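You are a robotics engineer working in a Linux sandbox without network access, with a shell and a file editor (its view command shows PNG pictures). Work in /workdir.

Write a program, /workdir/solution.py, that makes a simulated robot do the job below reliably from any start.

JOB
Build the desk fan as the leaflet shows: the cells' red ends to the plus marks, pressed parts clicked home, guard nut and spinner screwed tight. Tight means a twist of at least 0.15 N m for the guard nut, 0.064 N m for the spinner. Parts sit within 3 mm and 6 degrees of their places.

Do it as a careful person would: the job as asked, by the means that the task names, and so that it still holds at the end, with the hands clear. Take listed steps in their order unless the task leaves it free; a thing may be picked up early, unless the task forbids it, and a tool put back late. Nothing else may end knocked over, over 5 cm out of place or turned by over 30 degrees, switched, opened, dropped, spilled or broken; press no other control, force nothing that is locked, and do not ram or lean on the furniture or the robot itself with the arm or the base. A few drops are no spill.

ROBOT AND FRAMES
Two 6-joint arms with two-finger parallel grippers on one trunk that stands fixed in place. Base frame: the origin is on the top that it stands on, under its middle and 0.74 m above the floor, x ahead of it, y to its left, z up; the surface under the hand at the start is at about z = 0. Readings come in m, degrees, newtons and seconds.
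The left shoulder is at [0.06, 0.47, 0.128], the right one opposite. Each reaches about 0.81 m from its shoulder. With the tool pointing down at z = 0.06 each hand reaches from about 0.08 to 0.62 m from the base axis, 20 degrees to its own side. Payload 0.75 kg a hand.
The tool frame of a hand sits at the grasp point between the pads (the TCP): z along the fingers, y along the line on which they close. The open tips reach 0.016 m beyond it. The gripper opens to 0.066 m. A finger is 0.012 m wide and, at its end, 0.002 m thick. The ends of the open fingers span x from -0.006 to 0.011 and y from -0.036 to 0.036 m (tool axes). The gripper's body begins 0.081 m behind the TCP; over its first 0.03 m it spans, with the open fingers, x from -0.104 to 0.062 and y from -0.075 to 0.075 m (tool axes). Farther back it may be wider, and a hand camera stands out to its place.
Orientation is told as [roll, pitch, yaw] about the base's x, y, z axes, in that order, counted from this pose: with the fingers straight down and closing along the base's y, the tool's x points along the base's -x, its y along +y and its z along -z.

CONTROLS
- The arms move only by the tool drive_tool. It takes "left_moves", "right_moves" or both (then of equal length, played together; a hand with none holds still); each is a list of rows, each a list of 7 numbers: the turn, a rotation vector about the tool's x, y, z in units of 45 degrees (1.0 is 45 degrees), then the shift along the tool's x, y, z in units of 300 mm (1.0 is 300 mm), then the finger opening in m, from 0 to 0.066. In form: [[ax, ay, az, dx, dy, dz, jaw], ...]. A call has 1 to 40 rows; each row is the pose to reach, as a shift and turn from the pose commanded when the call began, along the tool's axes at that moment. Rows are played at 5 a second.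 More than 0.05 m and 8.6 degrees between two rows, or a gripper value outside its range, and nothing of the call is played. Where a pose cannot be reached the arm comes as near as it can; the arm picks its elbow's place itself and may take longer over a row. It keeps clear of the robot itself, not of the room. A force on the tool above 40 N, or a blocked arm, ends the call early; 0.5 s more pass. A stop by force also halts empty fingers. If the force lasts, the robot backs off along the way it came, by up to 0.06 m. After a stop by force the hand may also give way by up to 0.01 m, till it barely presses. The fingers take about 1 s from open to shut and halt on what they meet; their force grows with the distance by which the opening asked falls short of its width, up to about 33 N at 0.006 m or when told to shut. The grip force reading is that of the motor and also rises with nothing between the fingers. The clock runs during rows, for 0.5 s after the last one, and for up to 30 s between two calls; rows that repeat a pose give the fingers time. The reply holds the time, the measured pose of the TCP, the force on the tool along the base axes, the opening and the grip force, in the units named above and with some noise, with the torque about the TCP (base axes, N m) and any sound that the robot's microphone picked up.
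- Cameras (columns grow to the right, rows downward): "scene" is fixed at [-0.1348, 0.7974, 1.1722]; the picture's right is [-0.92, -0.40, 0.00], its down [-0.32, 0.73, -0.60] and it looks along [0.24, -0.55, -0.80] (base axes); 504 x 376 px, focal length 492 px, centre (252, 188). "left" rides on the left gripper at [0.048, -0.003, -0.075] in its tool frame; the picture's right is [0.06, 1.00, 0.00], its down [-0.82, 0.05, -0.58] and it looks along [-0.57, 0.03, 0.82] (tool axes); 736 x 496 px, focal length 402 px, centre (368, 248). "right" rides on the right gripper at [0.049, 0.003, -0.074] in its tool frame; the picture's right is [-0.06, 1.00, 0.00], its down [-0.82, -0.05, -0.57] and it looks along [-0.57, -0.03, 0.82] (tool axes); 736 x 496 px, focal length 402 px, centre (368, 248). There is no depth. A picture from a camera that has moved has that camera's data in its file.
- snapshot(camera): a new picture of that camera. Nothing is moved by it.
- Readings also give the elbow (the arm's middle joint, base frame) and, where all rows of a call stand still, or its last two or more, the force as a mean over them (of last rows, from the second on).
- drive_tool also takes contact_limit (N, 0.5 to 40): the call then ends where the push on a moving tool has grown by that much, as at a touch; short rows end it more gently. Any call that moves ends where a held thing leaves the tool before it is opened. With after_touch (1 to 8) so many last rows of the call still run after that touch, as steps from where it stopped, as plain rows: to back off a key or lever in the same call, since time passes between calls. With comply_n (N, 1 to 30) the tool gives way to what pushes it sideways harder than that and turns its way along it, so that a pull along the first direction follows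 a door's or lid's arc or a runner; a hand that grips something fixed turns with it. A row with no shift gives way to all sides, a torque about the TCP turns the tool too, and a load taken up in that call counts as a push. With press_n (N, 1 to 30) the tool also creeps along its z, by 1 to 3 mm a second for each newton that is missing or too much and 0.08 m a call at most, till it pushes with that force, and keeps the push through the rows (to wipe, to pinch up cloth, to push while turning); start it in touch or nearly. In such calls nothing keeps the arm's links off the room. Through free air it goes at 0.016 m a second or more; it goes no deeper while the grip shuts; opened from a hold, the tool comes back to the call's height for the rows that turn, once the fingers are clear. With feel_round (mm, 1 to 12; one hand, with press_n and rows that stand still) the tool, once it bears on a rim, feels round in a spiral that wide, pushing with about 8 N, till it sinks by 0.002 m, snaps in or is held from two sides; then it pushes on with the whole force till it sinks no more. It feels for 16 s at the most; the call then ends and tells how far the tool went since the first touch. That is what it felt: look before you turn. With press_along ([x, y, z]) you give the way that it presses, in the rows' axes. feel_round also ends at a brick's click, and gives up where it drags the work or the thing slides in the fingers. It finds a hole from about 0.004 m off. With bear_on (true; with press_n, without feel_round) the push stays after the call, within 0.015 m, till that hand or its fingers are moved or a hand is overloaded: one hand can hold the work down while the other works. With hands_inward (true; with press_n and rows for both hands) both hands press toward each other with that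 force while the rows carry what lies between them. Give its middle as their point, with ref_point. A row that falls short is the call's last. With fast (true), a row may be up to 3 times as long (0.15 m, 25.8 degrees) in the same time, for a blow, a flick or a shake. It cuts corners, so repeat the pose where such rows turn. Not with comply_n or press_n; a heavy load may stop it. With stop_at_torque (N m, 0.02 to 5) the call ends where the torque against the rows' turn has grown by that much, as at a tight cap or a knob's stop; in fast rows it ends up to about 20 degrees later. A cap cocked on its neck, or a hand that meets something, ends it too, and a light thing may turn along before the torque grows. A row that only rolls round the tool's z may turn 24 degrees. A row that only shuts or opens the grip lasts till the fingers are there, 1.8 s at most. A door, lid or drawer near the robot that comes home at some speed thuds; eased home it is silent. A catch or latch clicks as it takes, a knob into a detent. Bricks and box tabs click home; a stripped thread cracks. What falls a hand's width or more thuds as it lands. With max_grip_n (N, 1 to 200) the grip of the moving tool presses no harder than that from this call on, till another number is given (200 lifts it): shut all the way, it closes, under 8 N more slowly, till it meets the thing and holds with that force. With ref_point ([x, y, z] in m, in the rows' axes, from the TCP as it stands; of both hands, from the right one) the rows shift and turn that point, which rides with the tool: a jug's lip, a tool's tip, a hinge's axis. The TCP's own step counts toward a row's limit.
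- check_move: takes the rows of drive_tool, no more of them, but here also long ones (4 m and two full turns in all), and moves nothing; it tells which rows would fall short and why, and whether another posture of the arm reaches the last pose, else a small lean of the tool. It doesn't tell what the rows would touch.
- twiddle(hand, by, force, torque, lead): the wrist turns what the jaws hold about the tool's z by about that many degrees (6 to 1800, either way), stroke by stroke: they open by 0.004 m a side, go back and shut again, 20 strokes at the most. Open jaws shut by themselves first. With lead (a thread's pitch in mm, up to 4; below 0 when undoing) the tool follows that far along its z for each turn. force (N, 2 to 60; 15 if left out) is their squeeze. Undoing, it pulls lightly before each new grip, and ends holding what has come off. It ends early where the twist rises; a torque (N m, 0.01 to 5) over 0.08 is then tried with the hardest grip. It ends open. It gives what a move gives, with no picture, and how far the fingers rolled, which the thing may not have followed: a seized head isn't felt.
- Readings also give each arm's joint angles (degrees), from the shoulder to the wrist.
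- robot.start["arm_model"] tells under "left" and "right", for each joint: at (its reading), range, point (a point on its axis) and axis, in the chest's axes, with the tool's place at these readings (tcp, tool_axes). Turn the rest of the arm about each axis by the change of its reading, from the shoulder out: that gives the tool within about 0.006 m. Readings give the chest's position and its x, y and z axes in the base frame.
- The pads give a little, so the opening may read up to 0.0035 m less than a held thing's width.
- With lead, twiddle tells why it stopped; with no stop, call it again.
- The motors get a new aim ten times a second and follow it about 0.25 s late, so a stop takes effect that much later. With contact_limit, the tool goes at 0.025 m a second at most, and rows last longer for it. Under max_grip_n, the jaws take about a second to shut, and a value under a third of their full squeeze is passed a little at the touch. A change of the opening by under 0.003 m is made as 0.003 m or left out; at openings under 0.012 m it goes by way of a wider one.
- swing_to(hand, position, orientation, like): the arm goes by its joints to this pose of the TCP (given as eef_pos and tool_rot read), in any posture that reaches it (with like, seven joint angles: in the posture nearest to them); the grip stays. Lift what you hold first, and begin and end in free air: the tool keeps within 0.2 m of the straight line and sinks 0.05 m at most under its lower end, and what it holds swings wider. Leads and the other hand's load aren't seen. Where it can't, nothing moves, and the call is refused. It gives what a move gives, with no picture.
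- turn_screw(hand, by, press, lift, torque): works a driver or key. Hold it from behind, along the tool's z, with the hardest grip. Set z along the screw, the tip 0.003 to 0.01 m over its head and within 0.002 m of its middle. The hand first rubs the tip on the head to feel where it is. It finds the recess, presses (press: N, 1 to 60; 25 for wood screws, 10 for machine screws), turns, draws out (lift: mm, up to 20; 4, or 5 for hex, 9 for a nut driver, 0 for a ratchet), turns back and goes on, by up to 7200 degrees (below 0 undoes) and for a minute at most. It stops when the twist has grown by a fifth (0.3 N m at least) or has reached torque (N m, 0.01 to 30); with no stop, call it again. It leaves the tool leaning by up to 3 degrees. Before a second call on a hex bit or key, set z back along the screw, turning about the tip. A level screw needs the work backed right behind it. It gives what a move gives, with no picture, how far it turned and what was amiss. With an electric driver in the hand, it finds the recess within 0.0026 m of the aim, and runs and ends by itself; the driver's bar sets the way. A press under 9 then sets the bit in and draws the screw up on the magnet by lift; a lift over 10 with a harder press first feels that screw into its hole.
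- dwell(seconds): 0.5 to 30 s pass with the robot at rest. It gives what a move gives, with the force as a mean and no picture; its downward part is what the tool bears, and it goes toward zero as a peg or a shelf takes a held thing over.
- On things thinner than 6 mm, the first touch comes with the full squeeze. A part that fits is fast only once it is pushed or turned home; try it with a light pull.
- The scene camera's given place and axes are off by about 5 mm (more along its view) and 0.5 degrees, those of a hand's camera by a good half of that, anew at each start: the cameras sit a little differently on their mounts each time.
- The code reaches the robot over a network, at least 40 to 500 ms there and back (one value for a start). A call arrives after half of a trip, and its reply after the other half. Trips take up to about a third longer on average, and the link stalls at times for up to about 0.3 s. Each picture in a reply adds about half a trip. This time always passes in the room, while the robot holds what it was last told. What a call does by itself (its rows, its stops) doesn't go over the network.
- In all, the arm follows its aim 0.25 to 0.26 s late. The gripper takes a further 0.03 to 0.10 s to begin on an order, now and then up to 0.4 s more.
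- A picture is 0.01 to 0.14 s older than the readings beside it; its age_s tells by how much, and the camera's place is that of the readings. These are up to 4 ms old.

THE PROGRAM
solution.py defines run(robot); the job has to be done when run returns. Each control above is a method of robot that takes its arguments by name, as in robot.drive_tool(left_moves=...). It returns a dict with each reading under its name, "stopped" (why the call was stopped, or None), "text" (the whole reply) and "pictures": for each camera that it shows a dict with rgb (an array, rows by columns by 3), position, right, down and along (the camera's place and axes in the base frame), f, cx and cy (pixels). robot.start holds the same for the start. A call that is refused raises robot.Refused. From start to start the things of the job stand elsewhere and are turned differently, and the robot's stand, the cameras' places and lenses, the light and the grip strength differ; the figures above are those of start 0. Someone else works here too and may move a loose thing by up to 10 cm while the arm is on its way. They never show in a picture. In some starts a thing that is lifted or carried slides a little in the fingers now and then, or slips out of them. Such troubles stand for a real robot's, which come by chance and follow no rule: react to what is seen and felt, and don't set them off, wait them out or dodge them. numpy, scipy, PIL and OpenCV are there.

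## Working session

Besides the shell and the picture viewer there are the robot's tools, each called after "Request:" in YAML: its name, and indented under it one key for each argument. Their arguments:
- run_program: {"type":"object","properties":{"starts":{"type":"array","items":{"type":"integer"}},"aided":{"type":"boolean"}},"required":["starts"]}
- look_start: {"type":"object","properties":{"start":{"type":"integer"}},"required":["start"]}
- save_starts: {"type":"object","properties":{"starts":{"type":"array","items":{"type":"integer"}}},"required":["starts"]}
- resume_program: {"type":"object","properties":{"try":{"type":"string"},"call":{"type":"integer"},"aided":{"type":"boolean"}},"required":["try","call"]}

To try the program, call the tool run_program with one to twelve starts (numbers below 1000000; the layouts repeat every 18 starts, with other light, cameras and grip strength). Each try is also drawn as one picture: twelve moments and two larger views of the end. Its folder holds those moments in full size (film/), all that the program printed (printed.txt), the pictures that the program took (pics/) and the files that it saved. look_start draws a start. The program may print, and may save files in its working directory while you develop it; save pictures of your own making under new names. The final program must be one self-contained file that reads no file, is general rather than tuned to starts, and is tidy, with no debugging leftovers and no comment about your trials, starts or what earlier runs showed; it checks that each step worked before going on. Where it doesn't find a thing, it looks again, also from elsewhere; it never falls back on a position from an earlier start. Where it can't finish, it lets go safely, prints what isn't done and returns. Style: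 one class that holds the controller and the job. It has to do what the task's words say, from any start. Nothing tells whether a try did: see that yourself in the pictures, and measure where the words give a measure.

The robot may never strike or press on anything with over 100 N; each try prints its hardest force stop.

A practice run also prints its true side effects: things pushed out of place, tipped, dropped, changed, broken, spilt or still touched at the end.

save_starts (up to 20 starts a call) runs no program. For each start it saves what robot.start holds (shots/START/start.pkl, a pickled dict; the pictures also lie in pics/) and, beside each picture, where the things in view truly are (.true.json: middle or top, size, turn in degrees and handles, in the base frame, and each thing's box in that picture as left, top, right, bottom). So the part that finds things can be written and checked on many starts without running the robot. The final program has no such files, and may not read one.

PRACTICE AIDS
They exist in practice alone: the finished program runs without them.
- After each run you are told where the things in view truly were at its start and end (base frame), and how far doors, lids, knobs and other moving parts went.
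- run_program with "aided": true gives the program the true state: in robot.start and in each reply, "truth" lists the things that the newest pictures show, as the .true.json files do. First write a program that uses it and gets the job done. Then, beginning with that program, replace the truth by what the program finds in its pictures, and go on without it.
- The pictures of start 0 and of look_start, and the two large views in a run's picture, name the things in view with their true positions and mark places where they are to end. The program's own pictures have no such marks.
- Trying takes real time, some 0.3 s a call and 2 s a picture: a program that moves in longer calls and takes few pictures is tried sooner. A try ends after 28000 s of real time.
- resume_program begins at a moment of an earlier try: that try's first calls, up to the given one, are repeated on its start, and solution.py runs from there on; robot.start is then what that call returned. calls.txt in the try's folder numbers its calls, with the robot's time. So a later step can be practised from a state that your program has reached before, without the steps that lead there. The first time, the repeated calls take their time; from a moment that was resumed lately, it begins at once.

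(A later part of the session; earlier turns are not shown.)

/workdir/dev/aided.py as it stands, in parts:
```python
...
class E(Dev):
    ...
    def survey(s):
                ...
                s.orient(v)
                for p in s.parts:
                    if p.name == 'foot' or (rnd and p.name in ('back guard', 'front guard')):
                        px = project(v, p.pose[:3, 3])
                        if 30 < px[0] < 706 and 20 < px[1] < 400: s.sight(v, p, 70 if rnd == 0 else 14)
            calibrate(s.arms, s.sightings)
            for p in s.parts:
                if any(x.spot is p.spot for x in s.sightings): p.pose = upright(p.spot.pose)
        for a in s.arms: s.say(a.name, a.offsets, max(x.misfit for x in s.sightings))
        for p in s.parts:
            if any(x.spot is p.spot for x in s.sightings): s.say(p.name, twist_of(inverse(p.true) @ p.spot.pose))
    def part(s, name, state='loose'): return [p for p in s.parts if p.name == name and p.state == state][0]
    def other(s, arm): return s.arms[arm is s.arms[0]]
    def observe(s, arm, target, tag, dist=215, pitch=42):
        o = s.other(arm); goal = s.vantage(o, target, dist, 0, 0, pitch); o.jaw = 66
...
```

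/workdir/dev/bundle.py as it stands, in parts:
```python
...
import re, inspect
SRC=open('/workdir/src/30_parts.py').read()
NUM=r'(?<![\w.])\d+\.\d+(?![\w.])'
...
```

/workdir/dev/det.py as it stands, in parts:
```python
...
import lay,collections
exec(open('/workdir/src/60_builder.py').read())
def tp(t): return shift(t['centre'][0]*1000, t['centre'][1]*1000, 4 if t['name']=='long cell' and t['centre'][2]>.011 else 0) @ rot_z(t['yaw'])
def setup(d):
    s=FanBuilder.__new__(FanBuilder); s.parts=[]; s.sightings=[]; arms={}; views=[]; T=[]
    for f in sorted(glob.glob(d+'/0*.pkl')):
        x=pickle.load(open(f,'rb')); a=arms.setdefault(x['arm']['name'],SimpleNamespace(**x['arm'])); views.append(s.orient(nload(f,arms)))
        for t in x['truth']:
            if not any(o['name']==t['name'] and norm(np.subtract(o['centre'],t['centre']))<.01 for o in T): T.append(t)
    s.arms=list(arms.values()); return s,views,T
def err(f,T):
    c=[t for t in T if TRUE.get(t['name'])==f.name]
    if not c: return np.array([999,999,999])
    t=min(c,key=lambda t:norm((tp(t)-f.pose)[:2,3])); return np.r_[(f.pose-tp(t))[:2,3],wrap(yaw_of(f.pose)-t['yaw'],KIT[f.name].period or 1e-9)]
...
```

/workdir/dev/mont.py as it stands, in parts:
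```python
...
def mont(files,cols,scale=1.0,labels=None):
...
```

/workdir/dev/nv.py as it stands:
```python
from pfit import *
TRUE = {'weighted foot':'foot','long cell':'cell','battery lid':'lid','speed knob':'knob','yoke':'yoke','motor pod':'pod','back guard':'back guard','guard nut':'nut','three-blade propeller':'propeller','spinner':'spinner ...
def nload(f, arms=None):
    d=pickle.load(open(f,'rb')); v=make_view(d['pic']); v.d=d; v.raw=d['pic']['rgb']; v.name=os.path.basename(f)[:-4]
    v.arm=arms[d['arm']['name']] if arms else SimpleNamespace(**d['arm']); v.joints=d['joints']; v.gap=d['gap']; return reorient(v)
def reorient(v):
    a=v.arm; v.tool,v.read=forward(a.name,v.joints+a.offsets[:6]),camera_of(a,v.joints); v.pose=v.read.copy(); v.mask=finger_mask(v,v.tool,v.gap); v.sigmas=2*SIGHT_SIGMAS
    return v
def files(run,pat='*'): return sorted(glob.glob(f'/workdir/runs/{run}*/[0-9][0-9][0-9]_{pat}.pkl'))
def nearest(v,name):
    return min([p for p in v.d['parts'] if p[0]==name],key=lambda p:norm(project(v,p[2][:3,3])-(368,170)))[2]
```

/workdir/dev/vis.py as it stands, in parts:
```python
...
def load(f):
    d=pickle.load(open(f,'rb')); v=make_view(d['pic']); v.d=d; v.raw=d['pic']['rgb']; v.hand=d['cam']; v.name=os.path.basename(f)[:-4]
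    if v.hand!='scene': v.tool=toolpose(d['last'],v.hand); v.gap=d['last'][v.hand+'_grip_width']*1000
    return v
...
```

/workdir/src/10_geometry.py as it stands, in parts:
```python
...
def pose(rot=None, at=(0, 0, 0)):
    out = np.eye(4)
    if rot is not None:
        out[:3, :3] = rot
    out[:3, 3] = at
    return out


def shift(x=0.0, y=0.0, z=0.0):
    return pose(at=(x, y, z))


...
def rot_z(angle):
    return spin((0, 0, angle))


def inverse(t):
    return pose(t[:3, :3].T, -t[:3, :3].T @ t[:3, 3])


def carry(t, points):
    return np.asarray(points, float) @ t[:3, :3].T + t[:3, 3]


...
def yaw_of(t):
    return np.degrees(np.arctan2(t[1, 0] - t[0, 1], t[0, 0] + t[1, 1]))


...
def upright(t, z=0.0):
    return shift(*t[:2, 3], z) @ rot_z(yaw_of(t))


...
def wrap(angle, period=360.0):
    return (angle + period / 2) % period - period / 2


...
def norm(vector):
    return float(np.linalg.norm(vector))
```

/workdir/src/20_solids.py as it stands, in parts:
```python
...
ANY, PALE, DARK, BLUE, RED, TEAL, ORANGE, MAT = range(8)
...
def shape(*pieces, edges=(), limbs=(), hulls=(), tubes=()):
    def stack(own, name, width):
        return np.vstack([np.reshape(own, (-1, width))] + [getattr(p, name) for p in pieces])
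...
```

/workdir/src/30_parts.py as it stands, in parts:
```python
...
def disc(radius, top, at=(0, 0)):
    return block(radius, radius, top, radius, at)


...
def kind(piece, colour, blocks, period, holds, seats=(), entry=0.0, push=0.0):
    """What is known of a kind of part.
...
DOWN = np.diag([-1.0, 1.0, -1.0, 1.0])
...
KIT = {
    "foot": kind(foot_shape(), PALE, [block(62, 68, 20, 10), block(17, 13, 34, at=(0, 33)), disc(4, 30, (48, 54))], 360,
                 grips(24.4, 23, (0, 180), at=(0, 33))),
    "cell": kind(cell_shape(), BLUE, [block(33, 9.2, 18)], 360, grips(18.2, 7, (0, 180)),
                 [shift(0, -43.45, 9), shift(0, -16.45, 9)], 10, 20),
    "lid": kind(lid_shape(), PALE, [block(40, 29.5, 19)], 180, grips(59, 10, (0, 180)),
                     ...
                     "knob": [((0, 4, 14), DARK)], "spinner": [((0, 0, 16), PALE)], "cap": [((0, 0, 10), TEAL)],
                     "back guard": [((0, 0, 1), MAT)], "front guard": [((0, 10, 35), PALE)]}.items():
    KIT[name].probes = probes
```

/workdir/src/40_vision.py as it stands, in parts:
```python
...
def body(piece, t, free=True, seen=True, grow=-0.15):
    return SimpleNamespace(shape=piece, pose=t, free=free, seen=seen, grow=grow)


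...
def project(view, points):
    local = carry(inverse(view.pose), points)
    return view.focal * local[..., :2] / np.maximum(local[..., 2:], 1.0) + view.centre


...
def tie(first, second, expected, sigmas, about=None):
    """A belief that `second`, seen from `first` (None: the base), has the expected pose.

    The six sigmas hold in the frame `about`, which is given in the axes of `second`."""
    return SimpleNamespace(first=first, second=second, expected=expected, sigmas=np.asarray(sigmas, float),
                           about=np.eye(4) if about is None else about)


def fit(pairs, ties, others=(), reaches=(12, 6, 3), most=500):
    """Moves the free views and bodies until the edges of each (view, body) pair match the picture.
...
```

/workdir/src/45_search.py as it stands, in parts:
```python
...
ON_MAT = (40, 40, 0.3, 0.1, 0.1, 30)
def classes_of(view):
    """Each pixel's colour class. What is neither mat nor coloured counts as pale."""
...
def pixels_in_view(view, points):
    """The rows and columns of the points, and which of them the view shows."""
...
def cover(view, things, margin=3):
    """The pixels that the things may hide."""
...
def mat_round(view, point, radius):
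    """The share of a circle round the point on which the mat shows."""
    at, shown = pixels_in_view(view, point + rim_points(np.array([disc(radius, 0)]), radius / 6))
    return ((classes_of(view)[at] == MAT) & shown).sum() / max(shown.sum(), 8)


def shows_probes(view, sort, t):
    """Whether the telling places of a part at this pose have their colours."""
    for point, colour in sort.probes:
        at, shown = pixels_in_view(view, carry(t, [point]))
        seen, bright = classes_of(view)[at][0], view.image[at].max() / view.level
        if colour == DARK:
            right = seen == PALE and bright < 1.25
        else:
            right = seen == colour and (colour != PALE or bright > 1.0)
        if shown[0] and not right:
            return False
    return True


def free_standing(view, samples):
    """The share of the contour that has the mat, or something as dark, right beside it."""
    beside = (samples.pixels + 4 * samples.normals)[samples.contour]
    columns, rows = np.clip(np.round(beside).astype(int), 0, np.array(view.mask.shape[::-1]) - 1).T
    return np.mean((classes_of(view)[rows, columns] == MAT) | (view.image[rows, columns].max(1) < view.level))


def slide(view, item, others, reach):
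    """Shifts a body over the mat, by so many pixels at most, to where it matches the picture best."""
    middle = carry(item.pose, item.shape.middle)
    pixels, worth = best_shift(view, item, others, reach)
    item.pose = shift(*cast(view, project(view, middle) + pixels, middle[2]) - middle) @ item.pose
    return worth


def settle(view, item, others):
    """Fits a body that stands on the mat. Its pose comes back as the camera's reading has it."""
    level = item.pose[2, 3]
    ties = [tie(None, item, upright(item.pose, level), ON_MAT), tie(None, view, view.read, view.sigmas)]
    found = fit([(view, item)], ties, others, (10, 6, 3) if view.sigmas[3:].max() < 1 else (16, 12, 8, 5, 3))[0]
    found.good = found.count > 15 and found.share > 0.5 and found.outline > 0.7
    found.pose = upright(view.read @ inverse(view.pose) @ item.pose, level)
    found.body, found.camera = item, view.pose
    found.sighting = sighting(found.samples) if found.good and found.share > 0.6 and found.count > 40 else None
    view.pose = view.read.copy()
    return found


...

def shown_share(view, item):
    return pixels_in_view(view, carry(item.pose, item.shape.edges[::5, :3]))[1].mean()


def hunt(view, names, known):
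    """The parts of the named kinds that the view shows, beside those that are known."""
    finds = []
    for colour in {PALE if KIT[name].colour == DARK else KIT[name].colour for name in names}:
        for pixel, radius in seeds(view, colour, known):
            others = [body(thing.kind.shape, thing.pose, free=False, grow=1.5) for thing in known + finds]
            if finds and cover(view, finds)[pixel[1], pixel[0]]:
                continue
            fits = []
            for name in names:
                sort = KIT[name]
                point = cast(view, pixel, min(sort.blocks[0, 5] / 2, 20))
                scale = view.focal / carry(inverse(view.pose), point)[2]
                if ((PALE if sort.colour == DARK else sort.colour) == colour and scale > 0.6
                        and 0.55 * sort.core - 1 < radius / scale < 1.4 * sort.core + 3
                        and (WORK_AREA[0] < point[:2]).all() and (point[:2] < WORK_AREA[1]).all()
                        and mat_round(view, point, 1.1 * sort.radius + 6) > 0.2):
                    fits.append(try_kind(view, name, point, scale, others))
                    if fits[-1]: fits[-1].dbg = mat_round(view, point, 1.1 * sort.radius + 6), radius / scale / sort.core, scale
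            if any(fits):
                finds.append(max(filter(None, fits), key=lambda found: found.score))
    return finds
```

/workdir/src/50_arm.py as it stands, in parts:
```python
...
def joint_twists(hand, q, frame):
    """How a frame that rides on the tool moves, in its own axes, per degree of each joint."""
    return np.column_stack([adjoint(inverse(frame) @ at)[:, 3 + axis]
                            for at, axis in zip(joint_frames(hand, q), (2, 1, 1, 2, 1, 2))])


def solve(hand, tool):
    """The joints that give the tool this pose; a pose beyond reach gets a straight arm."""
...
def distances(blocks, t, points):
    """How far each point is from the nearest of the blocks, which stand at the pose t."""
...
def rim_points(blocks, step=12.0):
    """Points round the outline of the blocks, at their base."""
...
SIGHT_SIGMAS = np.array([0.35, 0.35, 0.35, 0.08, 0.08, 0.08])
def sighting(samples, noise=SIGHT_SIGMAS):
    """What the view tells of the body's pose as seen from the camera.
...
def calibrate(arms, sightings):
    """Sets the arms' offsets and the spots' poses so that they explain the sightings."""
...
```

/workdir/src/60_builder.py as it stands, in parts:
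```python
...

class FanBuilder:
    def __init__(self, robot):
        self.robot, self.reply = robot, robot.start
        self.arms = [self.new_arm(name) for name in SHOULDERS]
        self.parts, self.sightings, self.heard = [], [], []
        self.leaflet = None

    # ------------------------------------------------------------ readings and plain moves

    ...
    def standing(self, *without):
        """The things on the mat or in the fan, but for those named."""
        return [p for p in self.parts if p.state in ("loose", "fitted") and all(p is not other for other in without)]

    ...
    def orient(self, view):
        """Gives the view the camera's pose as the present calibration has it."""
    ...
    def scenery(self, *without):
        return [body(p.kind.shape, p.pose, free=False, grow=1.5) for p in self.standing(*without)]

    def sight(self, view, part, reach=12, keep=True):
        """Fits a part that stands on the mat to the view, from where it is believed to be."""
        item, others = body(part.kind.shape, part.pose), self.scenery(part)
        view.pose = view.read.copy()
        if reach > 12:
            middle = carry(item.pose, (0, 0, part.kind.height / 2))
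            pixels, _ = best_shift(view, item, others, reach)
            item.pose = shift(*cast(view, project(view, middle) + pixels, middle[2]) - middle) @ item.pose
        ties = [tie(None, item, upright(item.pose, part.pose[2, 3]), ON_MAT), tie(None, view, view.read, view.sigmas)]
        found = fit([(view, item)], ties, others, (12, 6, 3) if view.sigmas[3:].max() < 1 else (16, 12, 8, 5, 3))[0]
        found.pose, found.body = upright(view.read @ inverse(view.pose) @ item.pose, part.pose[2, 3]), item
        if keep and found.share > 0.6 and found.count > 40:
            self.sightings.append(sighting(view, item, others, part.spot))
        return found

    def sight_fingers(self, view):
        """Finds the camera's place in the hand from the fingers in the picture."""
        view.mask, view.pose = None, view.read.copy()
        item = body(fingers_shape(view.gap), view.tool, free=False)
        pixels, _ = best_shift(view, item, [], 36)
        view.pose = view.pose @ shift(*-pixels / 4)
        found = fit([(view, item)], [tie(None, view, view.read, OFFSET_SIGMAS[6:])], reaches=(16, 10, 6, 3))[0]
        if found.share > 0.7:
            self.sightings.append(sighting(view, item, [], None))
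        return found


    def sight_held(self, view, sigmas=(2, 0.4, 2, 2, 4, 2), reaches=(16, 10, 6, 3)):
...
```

```bash
cd /workdir; python - <<'E'
p='src/45_search.py'; s=open(p).read()
s=s.replace('''                    if fits[-1]: fits[-1].dbg = mat_round(view, point, 1.1 * sort.radius + 6), radius / scale / sort.core, scale
''','')
s=s.replace("1.1 * sort.radius + 6) > 0.2","1.1 * sort.radius + 6) > 0.4")
a=s.index('def settle('); b=s.index('def shown_share(')
s=s[:a]+'''def settle(view, sort, item, others):
    """Fits a part that stands on the mat. Its pose comes back as the camera's reading has it."""
    level = item.pose[2, 3]
    ties = [tie(None, item, upright(item.pose, level), ON_MAT), tie(None, view, view.read, view.sigmas)]
    found = fit([(view, item)], ties, others, (10, 6, 3) if view.sigmas[3:].max() < 1 else (16, 12, 8, 5, 3))[0]
    found.kind, found.pose = sort, upright(view.read @ inverse(view.pose) @ item.pose, level)
    found.good = (found.count > 25 and found.share > 0.5 and found.outline > 0.7
                  and shows_probes(view, sort, item.pose))
    found.score = found.good * (found.share + found.outline - 1.1)
    found.sighting = sighting(found.samples) if found.good and found.share > 0.6 and found.count > 60 else None
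    view.pose = view.read.copy()
    return found


def try_kind(view, sort, point, scale, others):
    """The best fit of a kind of part near a point, or None. The view has `scale` pixels to a mm there."""
    starts = []
    for yaw in np.arange(0, sort.period or 1, 15):
        item = body(sort.shape, shift(*point[:2]) @ rot_z(yaw))
        starts.append((slide(view, item, others, scale * (8 + sort.radius - 0.8 * sort.core)), item))
    starts.sort(key=lambda start: -start[0])
    least = max(0.3 if sort.period else 0.65, 0.7 * starts[0][0])
    fits = [settle(view, sort, item, others) for worth, item in starts[:4 if sort.period == 360 else 2] if worth > least]
    fits = [f for f in fits if f.good and shown_share(view, f) > 0.6 and free_standing(view, f.samples) > 0.4]
    return max(fits, key=lambda found: found.score, default=None)


'''+s[b:]
s=s.replace('''def shown_share(view, item):
    return pixels_in_view(view, carry(item.pose, item.shape.edges[::5, :3]))[1].mean()''','''def shown_share(view, thing):
    return pixels_in_view(view, carry(thing.pose, thing.kind.shape.edges[::5, :3]))[1].mean()''')
s=s.replace("try_kind(view, name, point, scale, others))","try_kind(view, sort, point, scale, others))")
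s=s.replace("    return finds\n",'''    return finds


# ---------------------------------------------------------------- the mat
# A grid notes where bare mat has been seen, and where something that is not a part has covered it.

CELL = 3.0
GRID = np.stack(np.meshgrid(np.arange(0, 720, CELL), np.arange(-561, 561, CELL), 0.0, indexing="ij"), -1)[:, :, 0]


def read_mat(view, known):
    """The cells that the view shows bare, and those that it shows covered by something unknown."""
    at, shown = pixels_in_view(view, GRID.reshape(-1, 3))
    shown &= np.linalg.norm(GRID.reshape(-1, 3) - view.pose[:3, 3], axis=1) < 650
    shown &= cover(view, known, 5)[at] == 0
    mat = classes_of(view)[at] == MAT
    return (shown & mat).reshape(GRID.shape[:2]), (shown & ~mat).reshape(GRID.shape[:2])


def wedge(front, right, left):
    """The planes round the leaflet's stand, whose face leans back from its front edge."""
    return np.array([[-0.81, 0, 0.59, 0.81 * front], [0, 1, 0, -left], [0, -1, 0, right], [0, 0, 1, -270]])


def find_leaflet(covered):
    """The front, right and left bounds of the one large thing at the far side, or None."""
    middle = (GRID[..., 0] > 330) & (GRID[..., 0] < 690) & (np.abs(GRID[..., 1]) < 420)
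    cells = GRID[cv2.morphologyEx(np.uint8(covered & middle), cv2.MORPH_OPEN, np.ones((15, 15))) > 0]
    if len(cells) < 1500:
        return None
    cells = cells[cells[:, 0] < cells[:, 0].min() + 60]
    return cells[:, 0].min(), cells[:, 1].min(), cells[:, 1].max()
''')
open(p,'w').write(s)
p='src/30_parts.py'; s=open(p).read()
s=s.replace('''    KIT[name].probes = probes
''','''    KIT[name].probes = probes
for name, sort in KIT.items():
    sort.name, sort.count = name, max(len(sort.seats), 1)
''')
open(p,'w').write(s)
p='src/60_builder.py'; s=open(p).read()
a=s.index('    def sight(self'); b=s.index('    def sight_fingers')
s=s[:a]+'''    def sight(self, view, thing, reach=0):
        """Fits a thing that stands on the mat to the view, within so many pixels of where it is believed to be."""
        item, others = body(thing.kind.shape, thing.pose), self.scenery(thing)
        if reach:
            slide(view, item, others, reach)
        return settle(view, thing.kind, item, others)

    def note(self, found, part):
        if found.sighting:
            found.sighting.spot = part.spot
            self.sightings.append(found.sighting)

    def missing(self, names):
        return [name for name in names if sum(p.name == name for p in self.parts) < KIT[name].count]

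    def take_stock(self, views, names):
        """Adds the parts of the named kinds that the views agree on, and calibrates on them."""
        reach = 8 + 18 * max(view.sigmas[3:].max() for view in views)
        finds = []
        for find in (f for view in views for f in hunt(view, names, self.standing())):
            if not any(f.kind is find.kind and alike(f, find.pose, 4, 8) for f in finds):
                find.checks = [self.sight(view, find, reach) for view in views if shown_share(view, find) > 0.5]
                find.support = sum(check.score or -0.15 * (check.count > 60) for check in find.checks)
                finds.append(find)
        for find in sorted(finds, key=lambda f: -f.support):
            sort = find.kind
            if find.support > 0.3 and self.missing([sort.name]) and all(
                    distances(p.kind.blocks, p.pose, [find.pose[:3, 3]])[0] > 0.5 * sort.core for p in self.standing()):
                part = SimpleNamespace(name=sort.name, kind=sort, pose=find.pose, state="loose", parent=None,
                                       spot=SimpleNamespace(pose=find.pose))
                self.parts.append(part)
                for check in find.checks:
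                    self.note(check, part)
        calibrate(self.arms, self.sightings)
        for part in self.parts:
            if part.state == "loose" and any(s.spot is part.spot for s in self.sightings):
                part.pose = upright(part.spot.pose, part.pose[2, 3])
        for view in views:
            self.orient(view)

'''+s[b:]
s=s.replace("            self.sightings.append(sighting(view, item, [], None))\n        return found\n\n","            self.sightings.append(sighting(found.samples, 0.2 * SIGHT_SIGMAS))\n        self.orient(view)\n")
s=s.replace('''class FanBuilder:''','''def alike(thing, t, mm, degrees):
    """Whether the thing stands at that pose, as far as its looks tell."""
    return (norm(thing.pose[:2, 3] - t[:2, 3]) < mm
            and abs(wrap(yaw_of(thing.pose) - yaw_of(t), thing.kind.period or 1)) < degrees)


class FanBuilder:''')
open(p,'w').write(s)
E
cd dev; cat > det4.py <<'E'
from det import *
ims=[];names=[]
for d in sorted(glob.glob('../runs/021_*'))[int(sys.argv[1])::2]:
    s,views,T=setup(d); t0=time.time()
    for v in views[:2]+views[6:8]: s.sight_fingers(v)
    calibrate(s.arms,s.sightings); [s.orient(v) for v in views]; sig=[]
    for N in (['foot'],['back guard','front guard','propeller'],['pod','yoke','lid','cell','cap'],['nut','spinner','knob','clip']):
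        s.take_stock(views,N); sig.append(max(v.sigmas[3:].max() for v in views))
    E=np.array([err(p,T) for p in s.parts]); 
    bare=np.zeros(GRID.shape[:2],bool); cov=bare.copy()
    for v in views: b,c=read_mat(v,s.parts); bare|=b; cov|=c
    L=[t['centre'] for t in T if 'desk fan leaf' in t['name']]
    print(d[-3:],'%.0fs'%(time.time()-t0),np.array(sig),'missing',s.missing(KIT),'mean',E[:,:2].mean(0),'bad',[(p.name,e.round().tolist()) for p,e in zip(s.parts,E) if norm(e[:2]-np.median(E[:,:2],0))>3.5 or abs(e[2])>3],'misfit %.0f'%max(x.misfit for x in s.sightings),'leaf',np.array(find_leaflet(cov&~bare)),[np.array([c[0]*1000-96.5,c[1]*1000-210,c[1]*1000+210]) for c in L])
    im=np.zeros(bare.shape+(3,),np.uint8); im[cov]=255; im[bare]=(0,110,0); ims.append(im[::-1,::-1]); names.append(d[-3:])
cv2.imwrite('m%d.png'%(1+int(sys.argv[1])),mont(ims,3,1.0,names))
E
export OMP_NUM_THREADS=1 OPENBLAS_NUM_THREADS=1; python det4.py 0 >/tmp/o0 & python det4.py 1; wait; cat /tmp/o0
```

```text
101 38s [0.97 0.18 0.15 0.15] missing [] mean [0.32 0.15] bad [('propeller', [4.0, -4.0, -1.0])] misfit 39 leaf [546. -60. 228.] []
103 36s [0.88 0.21 0.17 0.16] missing [] mean [ 3.68 -4.12] bad [('propeller', [9.0, -2.0, -0.0]), ('lid', [7.0, -4.0, -0.0]), ('cell', [7.0, -3.0, -1.0])] misfit 34 leaf [ 549. -195.  222.] []
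106 37s [0.34 0.18 0.16 0.16] missing [] mean [-3.93 -1.35] bad [('propeller', [-7.0, -5.0, -0.0])] misfit 4 leaf [543. -66. 228.] []
108 31s [0.9  0.2  0.16 0.16] missing [] mean [ 1.2  -2.74] bad [('back guard', [5.0, -6.0, -1.0]), ('propeller', [11.0, -1.0, -1.0]), ('cell', [5.0, -2.0, -1.0]), ('cap', [-5.0, -5.0, 0.0]), ('knob', [5.0, -2.0, 0.0]), ('spinner', [-3.0, -1.0, -0.0])] misfit 24 leaf [498.  84. 219.] [array([ 492.5, -140. ,  280. ])]
113 34s [0.81 0.2  0.17 0.16] missing [] mean [ 7.76 -0.06] bad [('propeller', [12.0, -1.0, 0.0])] misfit 3 leaf [504. 114. 225.] [array([ 492.5, -140. ,  280. ])]
115 40s [1.02 0.21 0.16 0.16] missing [] mean [ 9.73 -1.  ] bad [] misfit 25 leaf [510.  69. 207.] [array([ 495.5, -156. ,  264. ])]
100 35s [0.81 0.19 0.18 0.17] missing [] mean [-1.8   1.24] bad [] misfit 63 leaf [ 543. -135.  279.] []
102 36s [0.78 0.21 0.17 0.16] missing [] mean [ 1.9  -0.11] bad [('propeller', [9.0, -5.0, -1.0]), ('cell', [7.0, 0.0, -0.0]), ('knob', [5.0, 2.0, -0.0])] misfit 5 leaf [501. 141. 225.] [array([ 492.5, -140. ,  280. ])]
104 40s [4.05 1.45 0.17 0.16] missing [] mean [5.6  1.44] bad [('cap', [4.0, 11.0, 0.0])] misfit 8 leaf [438.  81. 282.] [array([ 393.5, -136. ,  284. ])]
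107 34s [0.93 0.22 0.17 0.16] missing [] mean [4.42 2.22] bad [('propeller', [-0.0, 7.0, 1.0]), ('cell', [1.0, 2.0, 1.0]), ('cell', [11.0, -0.0, -179.0]), ('nut', [8.0, 4.0, 0.0])] misfit 40 leaf [498.  90. 228.] [array([ 492.5, -140. ,  280. ])]
111 34s [0.36 0.19 0.17 0.16] missing [] mean [ 6.29 -3.13] bad [('propeller', [10.0, -8.0, -1.0])] misfit 11 leaf [501.  81. 222.] [array([ 492.5, -140. ,  280. ])]
114 42s [0.96 0.23 0.18 0.17] missing [] mean [-3.26  2.06] bad [('front guard', [-0.0, 5.0, 1.0]), ('propeller', [-16.0, 2.0, 2.0]), ('back guard', [-7.0, 3.0, 1.0]), ('lid', [-7.0, -1.0, 1.0]), ('cell', [-10.0, 1.0, 1.0]), ('pod', [2.0, 1.0, 1.0]), ('nut', [1.0, 5.0, 0.0]), ('knob', [-9.0, -0.0, 0.0]), ('clip', [1.0, -1.0, 0.0]), ('spinner', [1.0, 7.0, -0.0]), ('clip', [4.0, 5.0, 0.0])] misfit 27 leaf [ 441. -177.  234.] [array([ 442.5, -190. ,  230. ])]
```

```bash
cd /workdir/dev; python - <<'E'
from det import *
a=cv2.imread('m1.png'); s,views,T=setup('../runs/021_start107'); ims=[]
for v in views:
    for t in T:
        if t['name']=='long cell':
            x,y=project(v,1000*np.array(t['centre'])).astype(int)
            if 60<x<676 and 60<y<436 and v.mask[y,x]==0: ims.append(v.raw[y-60:y+60,x-60:x+60,::-1])
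b=mont(ims[:6],6,1.5); b=np.pad(b,((0,0),(0,max(0,a.shape[1]-b.shape[1])),(0,0)))[:,:a.shape[1]]
cv2.imwrite('m1.png',np.vstack([a,b]))
E
```

```text
(no output)
```

View /workdir/dev/m1.png

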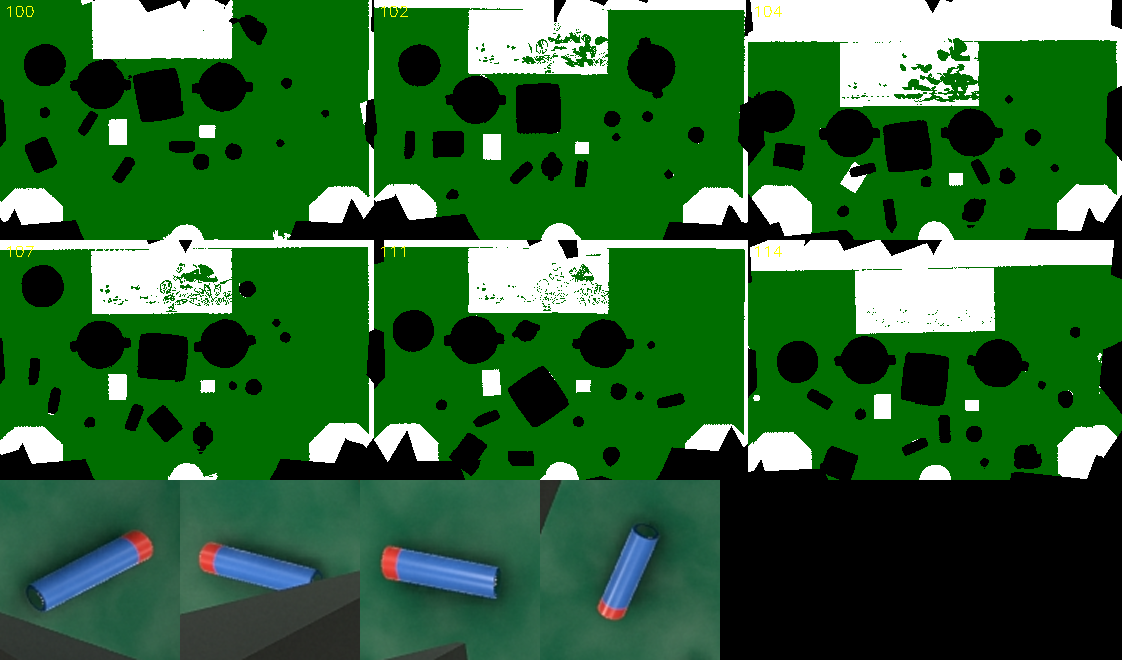

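```bash
cd /workdir; python - <<'E'
p='src/45_search.py'; s=open(p).read()
a=s.index('def shows_probes('); b=s.index('def free_standing(')
s=s[:a]+'''def shows_probes(view, sort, t):
    """Whether the telling places of a part at this pose have their colours."""
    for point, colour in sort.probes:
        at, shown = pixels_in_view(view, carry(t, point + rim_points(np.array([disc(2, 0)]), 2)))
        seen, bright = classes_of(view)[at], view.image[at].max(1) / view.level
        right = {DARK: (seen == PALE) & (bright < 1.25), PALE: (seen == PALE) & (bright > 1.0)}.get(colour, seen == colour)
        if shown.all() and right.mean() < 0.25:
            return False
    return True


'''+s[b:]
s=s.replace('''    cells = GRID[cv2.morphologyEx(np.uint8(covered & middle), cv2.MORPH_OPEN, np.ones((15, 15))) > 0]
''','''    whole = cv2.morphologyEx(np.uint8(covered & middle), cv2.MORPH_CLOSE, np.ones((15, 15)))
    cells = GRID[cv2.morphologyEx(whole, cv2.MORPH_OPEN, np.ones((21, 21))) > 0]
''').replace("(GRID[..., 0] < 690)","(GRID[..., 0] < 680)")
open(p,'w').write(s)
p='src/30_parts.py'; s=open(p).read()
s=s.replace('''"back guard": [((0, 0, 1), MAT)],''','''"cell": [((27.5, 0, 16), RED), ((-24, 0, 16), BLUE)],
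                     "back guard": [((0, 0, 1), MAT)],''')
open(p,'w').write(s)
p='dev/det4.py'; s=open(p).read()
s=s.replace("    im=np.zeros","""    for a in s.arms:
        out=[]
        for x,y in ((250,0),(300,300),(520,300)):
            t=shift(x,y*(1 if a.name=='left' else -1),25)@DOWN; q=solve(a.name,t); J=joint_twists(a.name,q,t); out.append(np.sqrt(np.diag(J@a.doubt[:6,:6]@J.T))[2:5])
        if d[-1] in '14': print('   ',a.name,np.array(out).ravel(),a.offsets)
    im=np.zeros""").replace("'bad',[(p.name,e.round().tolist()) for p,e in zip(s.parts,E) if norm(e[:2]-np.median(E[:,:2],0))>3.5 or abs(e[2])>3]","'bad',[(p.name,e.round().tolist()) for p,e in zip(s.parts,E) if norm(e[:2]-np.median(E[:,:2],0))>15 or abs(e[2])>3]")
open(p,'w').write(s)
E
cd dev; export OMP_NUM_THREADS=1 OPENBLAS_NUM_THREADS=1; python det4.py 0 >/tmp/o0 & python det4.py 1; wait; cat /tmp/o0; cat ../runs/008*/dev.txt ../runs/009*/dev.txt ../runs/018*/dev.txt| grep -E "^\[.*(---|\] in |push|lined)|heard" | sed -E 's/^\[[^]]*\] //; s/\] \[[^]]*\] F/] F/; s/gap.*//' | tr '\n' ';' | sed 's/---/\n/g' | sed -E 's/ +/ /g; s/off //g; s/F \[[^]]*\]//g' | cut -c1-520
```

```text
101 43s [0.97 0.18 0.15 0.15] missing [] mean [0.32 0.15] bad [] misfit 39 leaf [ 546. -189.  228.] []
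    left [0.51 0.07 0.07 0.31 0.06 0.06 0.49 0.07 0.06] [-0.74 -0.11  0.2   1.85 -0.7   1.84 -1.1  -3.09 -1.04 -0.04 -0.16 -0.15]
    right [0.44 0.05 0.06 0.27 0.05 0.05 0.43 0.05 0.06] [-1.09 -0.15 -0.1   2.49  0.52 -2.24  2.26  0.23  2.18 -0.31  0.08 -0.03]
103 37s [0.88 0.21 0.17 0.16] missing [] mean [ 3.68 -4.12] bad [] misfit 34 leaf [ 549. -195.  222.] []
106 42s [0.34 0.18 0.16 0.16] missing [] mean [-3.93 -1.35] bad [] misfit 4 leaf [ 540. -189.  228.] []
108 39s [0.9  0.2  0.16 0.16] missing [] mean [ 1.2  -2.74] bad [] misfit 24 leaf [ 495. -147.  273.] [array([ 492.5, -140. ,  280. ])]
113 39s [0.75 0.2  0.17 0.16] missing [] mean [ 7.76 -0.06] bad [] misfit 3 leaf [ 501. -138.  279.] [array([ 492.5, -140. ,  280. ])]
115 42s [1.02 0.21 0.16 0.16] missing [] mean [ 9.71 -1.06] bad [] misfit 19 leaf [ 507. -153.  261.] [array([ 495.5, -156. ,  264. ])]
100 42s [0.81 0.19 0.18 0.17] missing [] mean [-1.8   1.24] bad [] misfit 63 leaf [ 543. -135.  282.] []
102 35s [0.78 0.21 0.17 0.16] missing [] mean [ 1.9  -0.11] bad [] misfit 5 leaf [ 498. -141.  276.] [array([ 492.5, -140. ,  280. ])]
104 52s [4.05 1.45 0.17 0.16] missing [] mean [5.6  1.44] bad [] misfit 8 leaf [ 399. -132.  282.] [array([ 393.5, -136. ,  284. ])]
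    left [0.6  0.07 0.07 0.34 0.06 0.07 0.58 0.06 0.07] [ 1.56 -0.53  0.64 -3.83 -1.6  -1.78 -0.42 -1.58 -3.48 -0.19  0.34 -0.09]
    right [0.71 0.08 0.08 0.41 0.06 0.08 0.68 0.07 0.09] [-1.08 -0.25 -0.14  3.95 -1.67 -0.84 -1.62 -0.55 -2.41  0.09 -0.22  0.27]
107 38s [0.93 0.22 0.17 0.16] missing [] mean [3.88 2.41] bad [] misfit 5 leaf [ 498. -135.  282.] [array([ 492.5, -140. ,  280. ])]
111 41s [0.45 0.21 0.18 0.17] missing [] mean [ 6.34 -2.89] bad [] misfit 13 leaf [ 501. -144.  273.] [array([ 492.5, -140. ,  280. ])]
    left [0.47 0.06 0.06 0.28 0.05 0.06 0.45 0.06 0.06] [ 0.28 -0.06  0.06 -1.72 -2.26  2.2   0.31 -1.89  2.17 -0.19 -0.35  0.04]
    right [0.63 0.09 0.08 0.39 0.08 0.08 0.6  0.08 0.08] [ 2.11  0.61 -0.31 -6.25 -1.46  1.51  0.04  0.56  3.05 -0.35 -0.22 -0.21]
114 42s [0.52 0.25 0.18 0.17] missing [] mean [-3.38  2.37] bad [] misfit 21 leaf [ 438. -180.  234.] [array([ 442.5, -190. ,  230. ])]
    left [0.66 0.08 0.07 0.37 0.06 0.08 0.64 0.07 0.08] [ 1.82 -0.29  0.6  -2.64  3.23  1.41 -0.55  2.9   0.88  0.04  0.03  0.12]
    right [0.68 0.08 0.08 0.39 0.06 0.08 0.65 0.07 0.09] [-0.77 -0.52  0.1   4.62 -0.62  2.64  0.6   2.29 -2.24 -0.16 -0.36  0.19]

 cell left 38.2;lined up [-0.71 -0.47 11.9 ]  ;in 8 [ 0.88 -0.61 8.22]  ;in 5 [ 0.3 -0.65 6.21]  ;in 2 [ 0.15 -0.61 5.11]  ;push 5 [-0.08 -0.57 4.63]  ;push 10 [-1.13 -0.23 1.71]  ; #101 drive_tool {'heard': 'snap'};push 15 [-1.06 -0.17 -0.18]  ;push 20 [-1.09 -0.19 -1.28]  ;push 25 [-1.1 -0.32 -2.68]  ;push 29 [-1.1 -0.61 -3.66]  ;
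 cell left 38.2;lined up [ 0.15 -0. 11.85]  ;in 8 [0.28 0.1 9.17]  ;in 5 [0.32 0.41 7.28]  ;in 2 [-0.02 0.52 5.48]  ;push 5 [-0.15 0.62 4.48]  ;push 10 [-0.51 1.02 1.69]  ; #140 drive_tool {'heard': 'snap'};push 15 [-0.42 0.6 -1.11]  ;push 20 [-0.55 0.62 -2.09]  ;push 25 [-0.54 0.81 -3.39]  ;push 29 [-0.72 0.47 -5.18]  ;
 lid left 66.0;lined up [0.05 0.21 9.44]  ;in 5 [-0.15 0.06 4.65]  ;in 2 [-0.1 0.19 1.66]  ; #179 drive_tool {'heard': 'snap'};push 5 [-0.54 0.18 -0.03]  ;push 10 [-0.54 0.18 -0.13]  ;push 15 [-0.5 0.15 -0.13]  ;push 20 [-0.47 0.19 -0.13]  ;push 25 [-0.22 0.24 -0.63]  ;push 29 [-0.25 0.39 -1.92]  ;
 knob left 42.0;lined up [-0.06 -0.04 11.06]  ;in 8 [-1.03 0.88 9.04]  ;in 5 [0.14 0.68 7.66]  ;in 2 [0.11 0.15 3.66]  ;push 5 [0.16 0.18 2.67]  ;push 10 [0.15 0.13 2.56]  ; #222 drive_tool {'heard': 'snap'};push 15 [0.39 0.27 1.47]  ;push 20 [0.09 0.34 0.57]  ;push 25 [-0.36 0.17 -0.92]  ;push 29 [-1.21 0.45 -3.32]  ;
 yoke left 41.6;lined up [ 0.43 0.12 17.54]  ;in 14 [ 0.39 0.07 15.56]  ;in 11 [ 0.26 -0.4 11.46]  ;in 8 [ 0.17 -0.23 8.97]  ;in 5 [ 0.25 -0.42 6.57]  ;in 2 [ 0.34 -0.17 3.37]  ;push 5 [-0.16 -0.08 3.27]  ;push 10 [-0.16 -0.08 3.27]  ;push 15 [-0.23 -0.01 3.07]  ;push 20 [-0.21 -0.02 2.98]  ; #103 drive_tool {'heard': 'snap'};push 25 [ 0.02 -0.26 1.68]  ;
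 pod right 66.0;lined up [-0.26 0.44 17.22]  ;in 13 [-0.47 -0.32 12.65]  ;in 10 [ 0.3 0.1 11.57]  ;in 7 [ 0.06 -0.1 9.27]  ;in 4 [0.2 0.34 6.47]  ;in 1 [ 0.15 -0.29 3.65]  ;push 5 [ 0.05 -0.32 3.55]  ;push 10 [ 0.01 -0.31 3.43]  ;push 15 [ 0.01 -0.31 3.33]  ; #151 drive_tool {'heard': 'snap'};push 20 [ 0.01 -0.69 2.29]  ;
 back guard left 23.2;lined up [-0.05 -0.35 16.15]  ;in 13 [-0.17 0.69 13.4 ]  ;in 10 [-0.19 0.49 10.14]  ;in 7 [-0.76 0.54 6.96]  ;in 4 [-0.38 -0.34 4.2 ]  ;in 1 [-0.54 -0.25 2.06]  ;push 3 [-1.22 0.13 0.35]  ;push 6 [-1.45 0.05 0.03]  ;
 propeller left 48.0;lined up [-0. 0.34 31.25]  ;in 28 [-0.53 0.3 28.47]  ;in 25 [-0.18 0.21 26.19]  ;in 22 [ 0.01 0.14 23.99]  ;in 19 [ 0.49 0.16 20.99]  ;in 16 [ 0.45 0.06 18.89]  ;in 13 [-0.18 0.02 14.07]  ;in 10 [-0.27 -0.07 12.77]  ;in 7 [ 0.21 0.34 10.19]  ;in 4 [0.45 0.46 6.99]  ;in 1 [-0.03 0.3 3.79]  ;push 3 [-0.23 0.1 1.78]  ;push 8 [-0.23 0.1 1.68]  ;push 14 [-0.36 0.04 1.58]  ;
 spinner right 42.0;lined up [-0.09 -0.33 13.67]  ;in 10 [-0.31 -0.79 8.95]  ;in 8 [-0.35 0.44 7.84]  ;in 6 [0.08 0.7 6.75]  ;in 4 [0.1 0.58 6.73]  ;in 2 [0.18 0.62 6.63]  ;push [-0.18 0.86 6.61]  ;
```

```bash
cd /workdir
grep -hE "snug|\] turn|stop" runs/019*/dev.txt | tail -9 | sed -E 's/tool \[[^]]*\]//; s/F \[.*//' | cut -c1-170; grep -hE "snug" runs/020*/dev.txt | sed -E 's/.*roll/roll/; s/F \[.*//' | tr '\n' ';'; python - <<'E'
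import pickle
L=pickle.load(open('/workdir/runs/019_start2/log.pkl','rb'))
print([k for k in L[-1][3]])
E
```

```text
[82 t829 r169] turn  e [-0.19  0.31  0.29 -0.    0.12  0.14] roll 139.8 M 0.1 
[96 t862 r197] turn  e [-0.16  0.41  0.27 -0.03  0.25  0.4 ] roll 140.1 M 0.05 
   #107 drive_tool {'stopped': 'stopped in row 6 (right hand): the torque grew by the amount asked; the commanded pose is now the measured one', 'stopped in row 6 (right 
[107 t878 r210] turn  e [0. 0. 0. 0. 0. 0.] roll -96.5 M -0.14 
[111 t882 r215] snug  e [0.   0.5  0.3  0.   0.05 0.53] roll -95.5 M 0.17 
[112 t884 r217] snug  e [-0.02  0.51  0.27  0.03  0.11  0.61] roll -93.6 M 0.12 
[113 t885 r218] snug  e [-0.08  0.46  0.34  0.17 -0.    0.35] roll -91.3 M 0.08 
[114 t886 r220] snug  e [-0.05  0.49  0.31  0.11  0.04  0.48] roll -89.4 M 0.13 
[115 t888 r221] snug  e [-0.03  0.51  0.25  0.05  0.1   0.61] roll -87.6 M 0.15 
roll -83.8 M 0.14 ;roll -80.3 M 0.3 ;roll -76.4 M 0.35 ;roll -72.5 M 0.27 ;roll -68.2 M 0.32 ;roll -64.3 M 0.29 ;roll -60.4 M 0.32 ;roll -55.9 M 0.19 ;roll -51.9 M 0.23 ;roll -48.1 M 0.25 ;roll -43.7 M 0.22 ;roll -40.8 M 0.44 ;['stopped', 'text', 'clock', 'left_eef_pos', 'left_tool_rot', 'left_ft_force', 'left_mean force', 'left_moment', 'left_grip_width', 'left_finger_force', 'left_joint angles', 'left_elbow', 'right_eef_pos', 'right_tool_rot', 'right_ft_force', 'right_mean force', 'right_moment', 'right_grip_width', 'right_finger_force', 'right_joint angles', 'right_elbow', "right joints allow a turn about the tool's z of", 'chest position', 'chest axes']
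```

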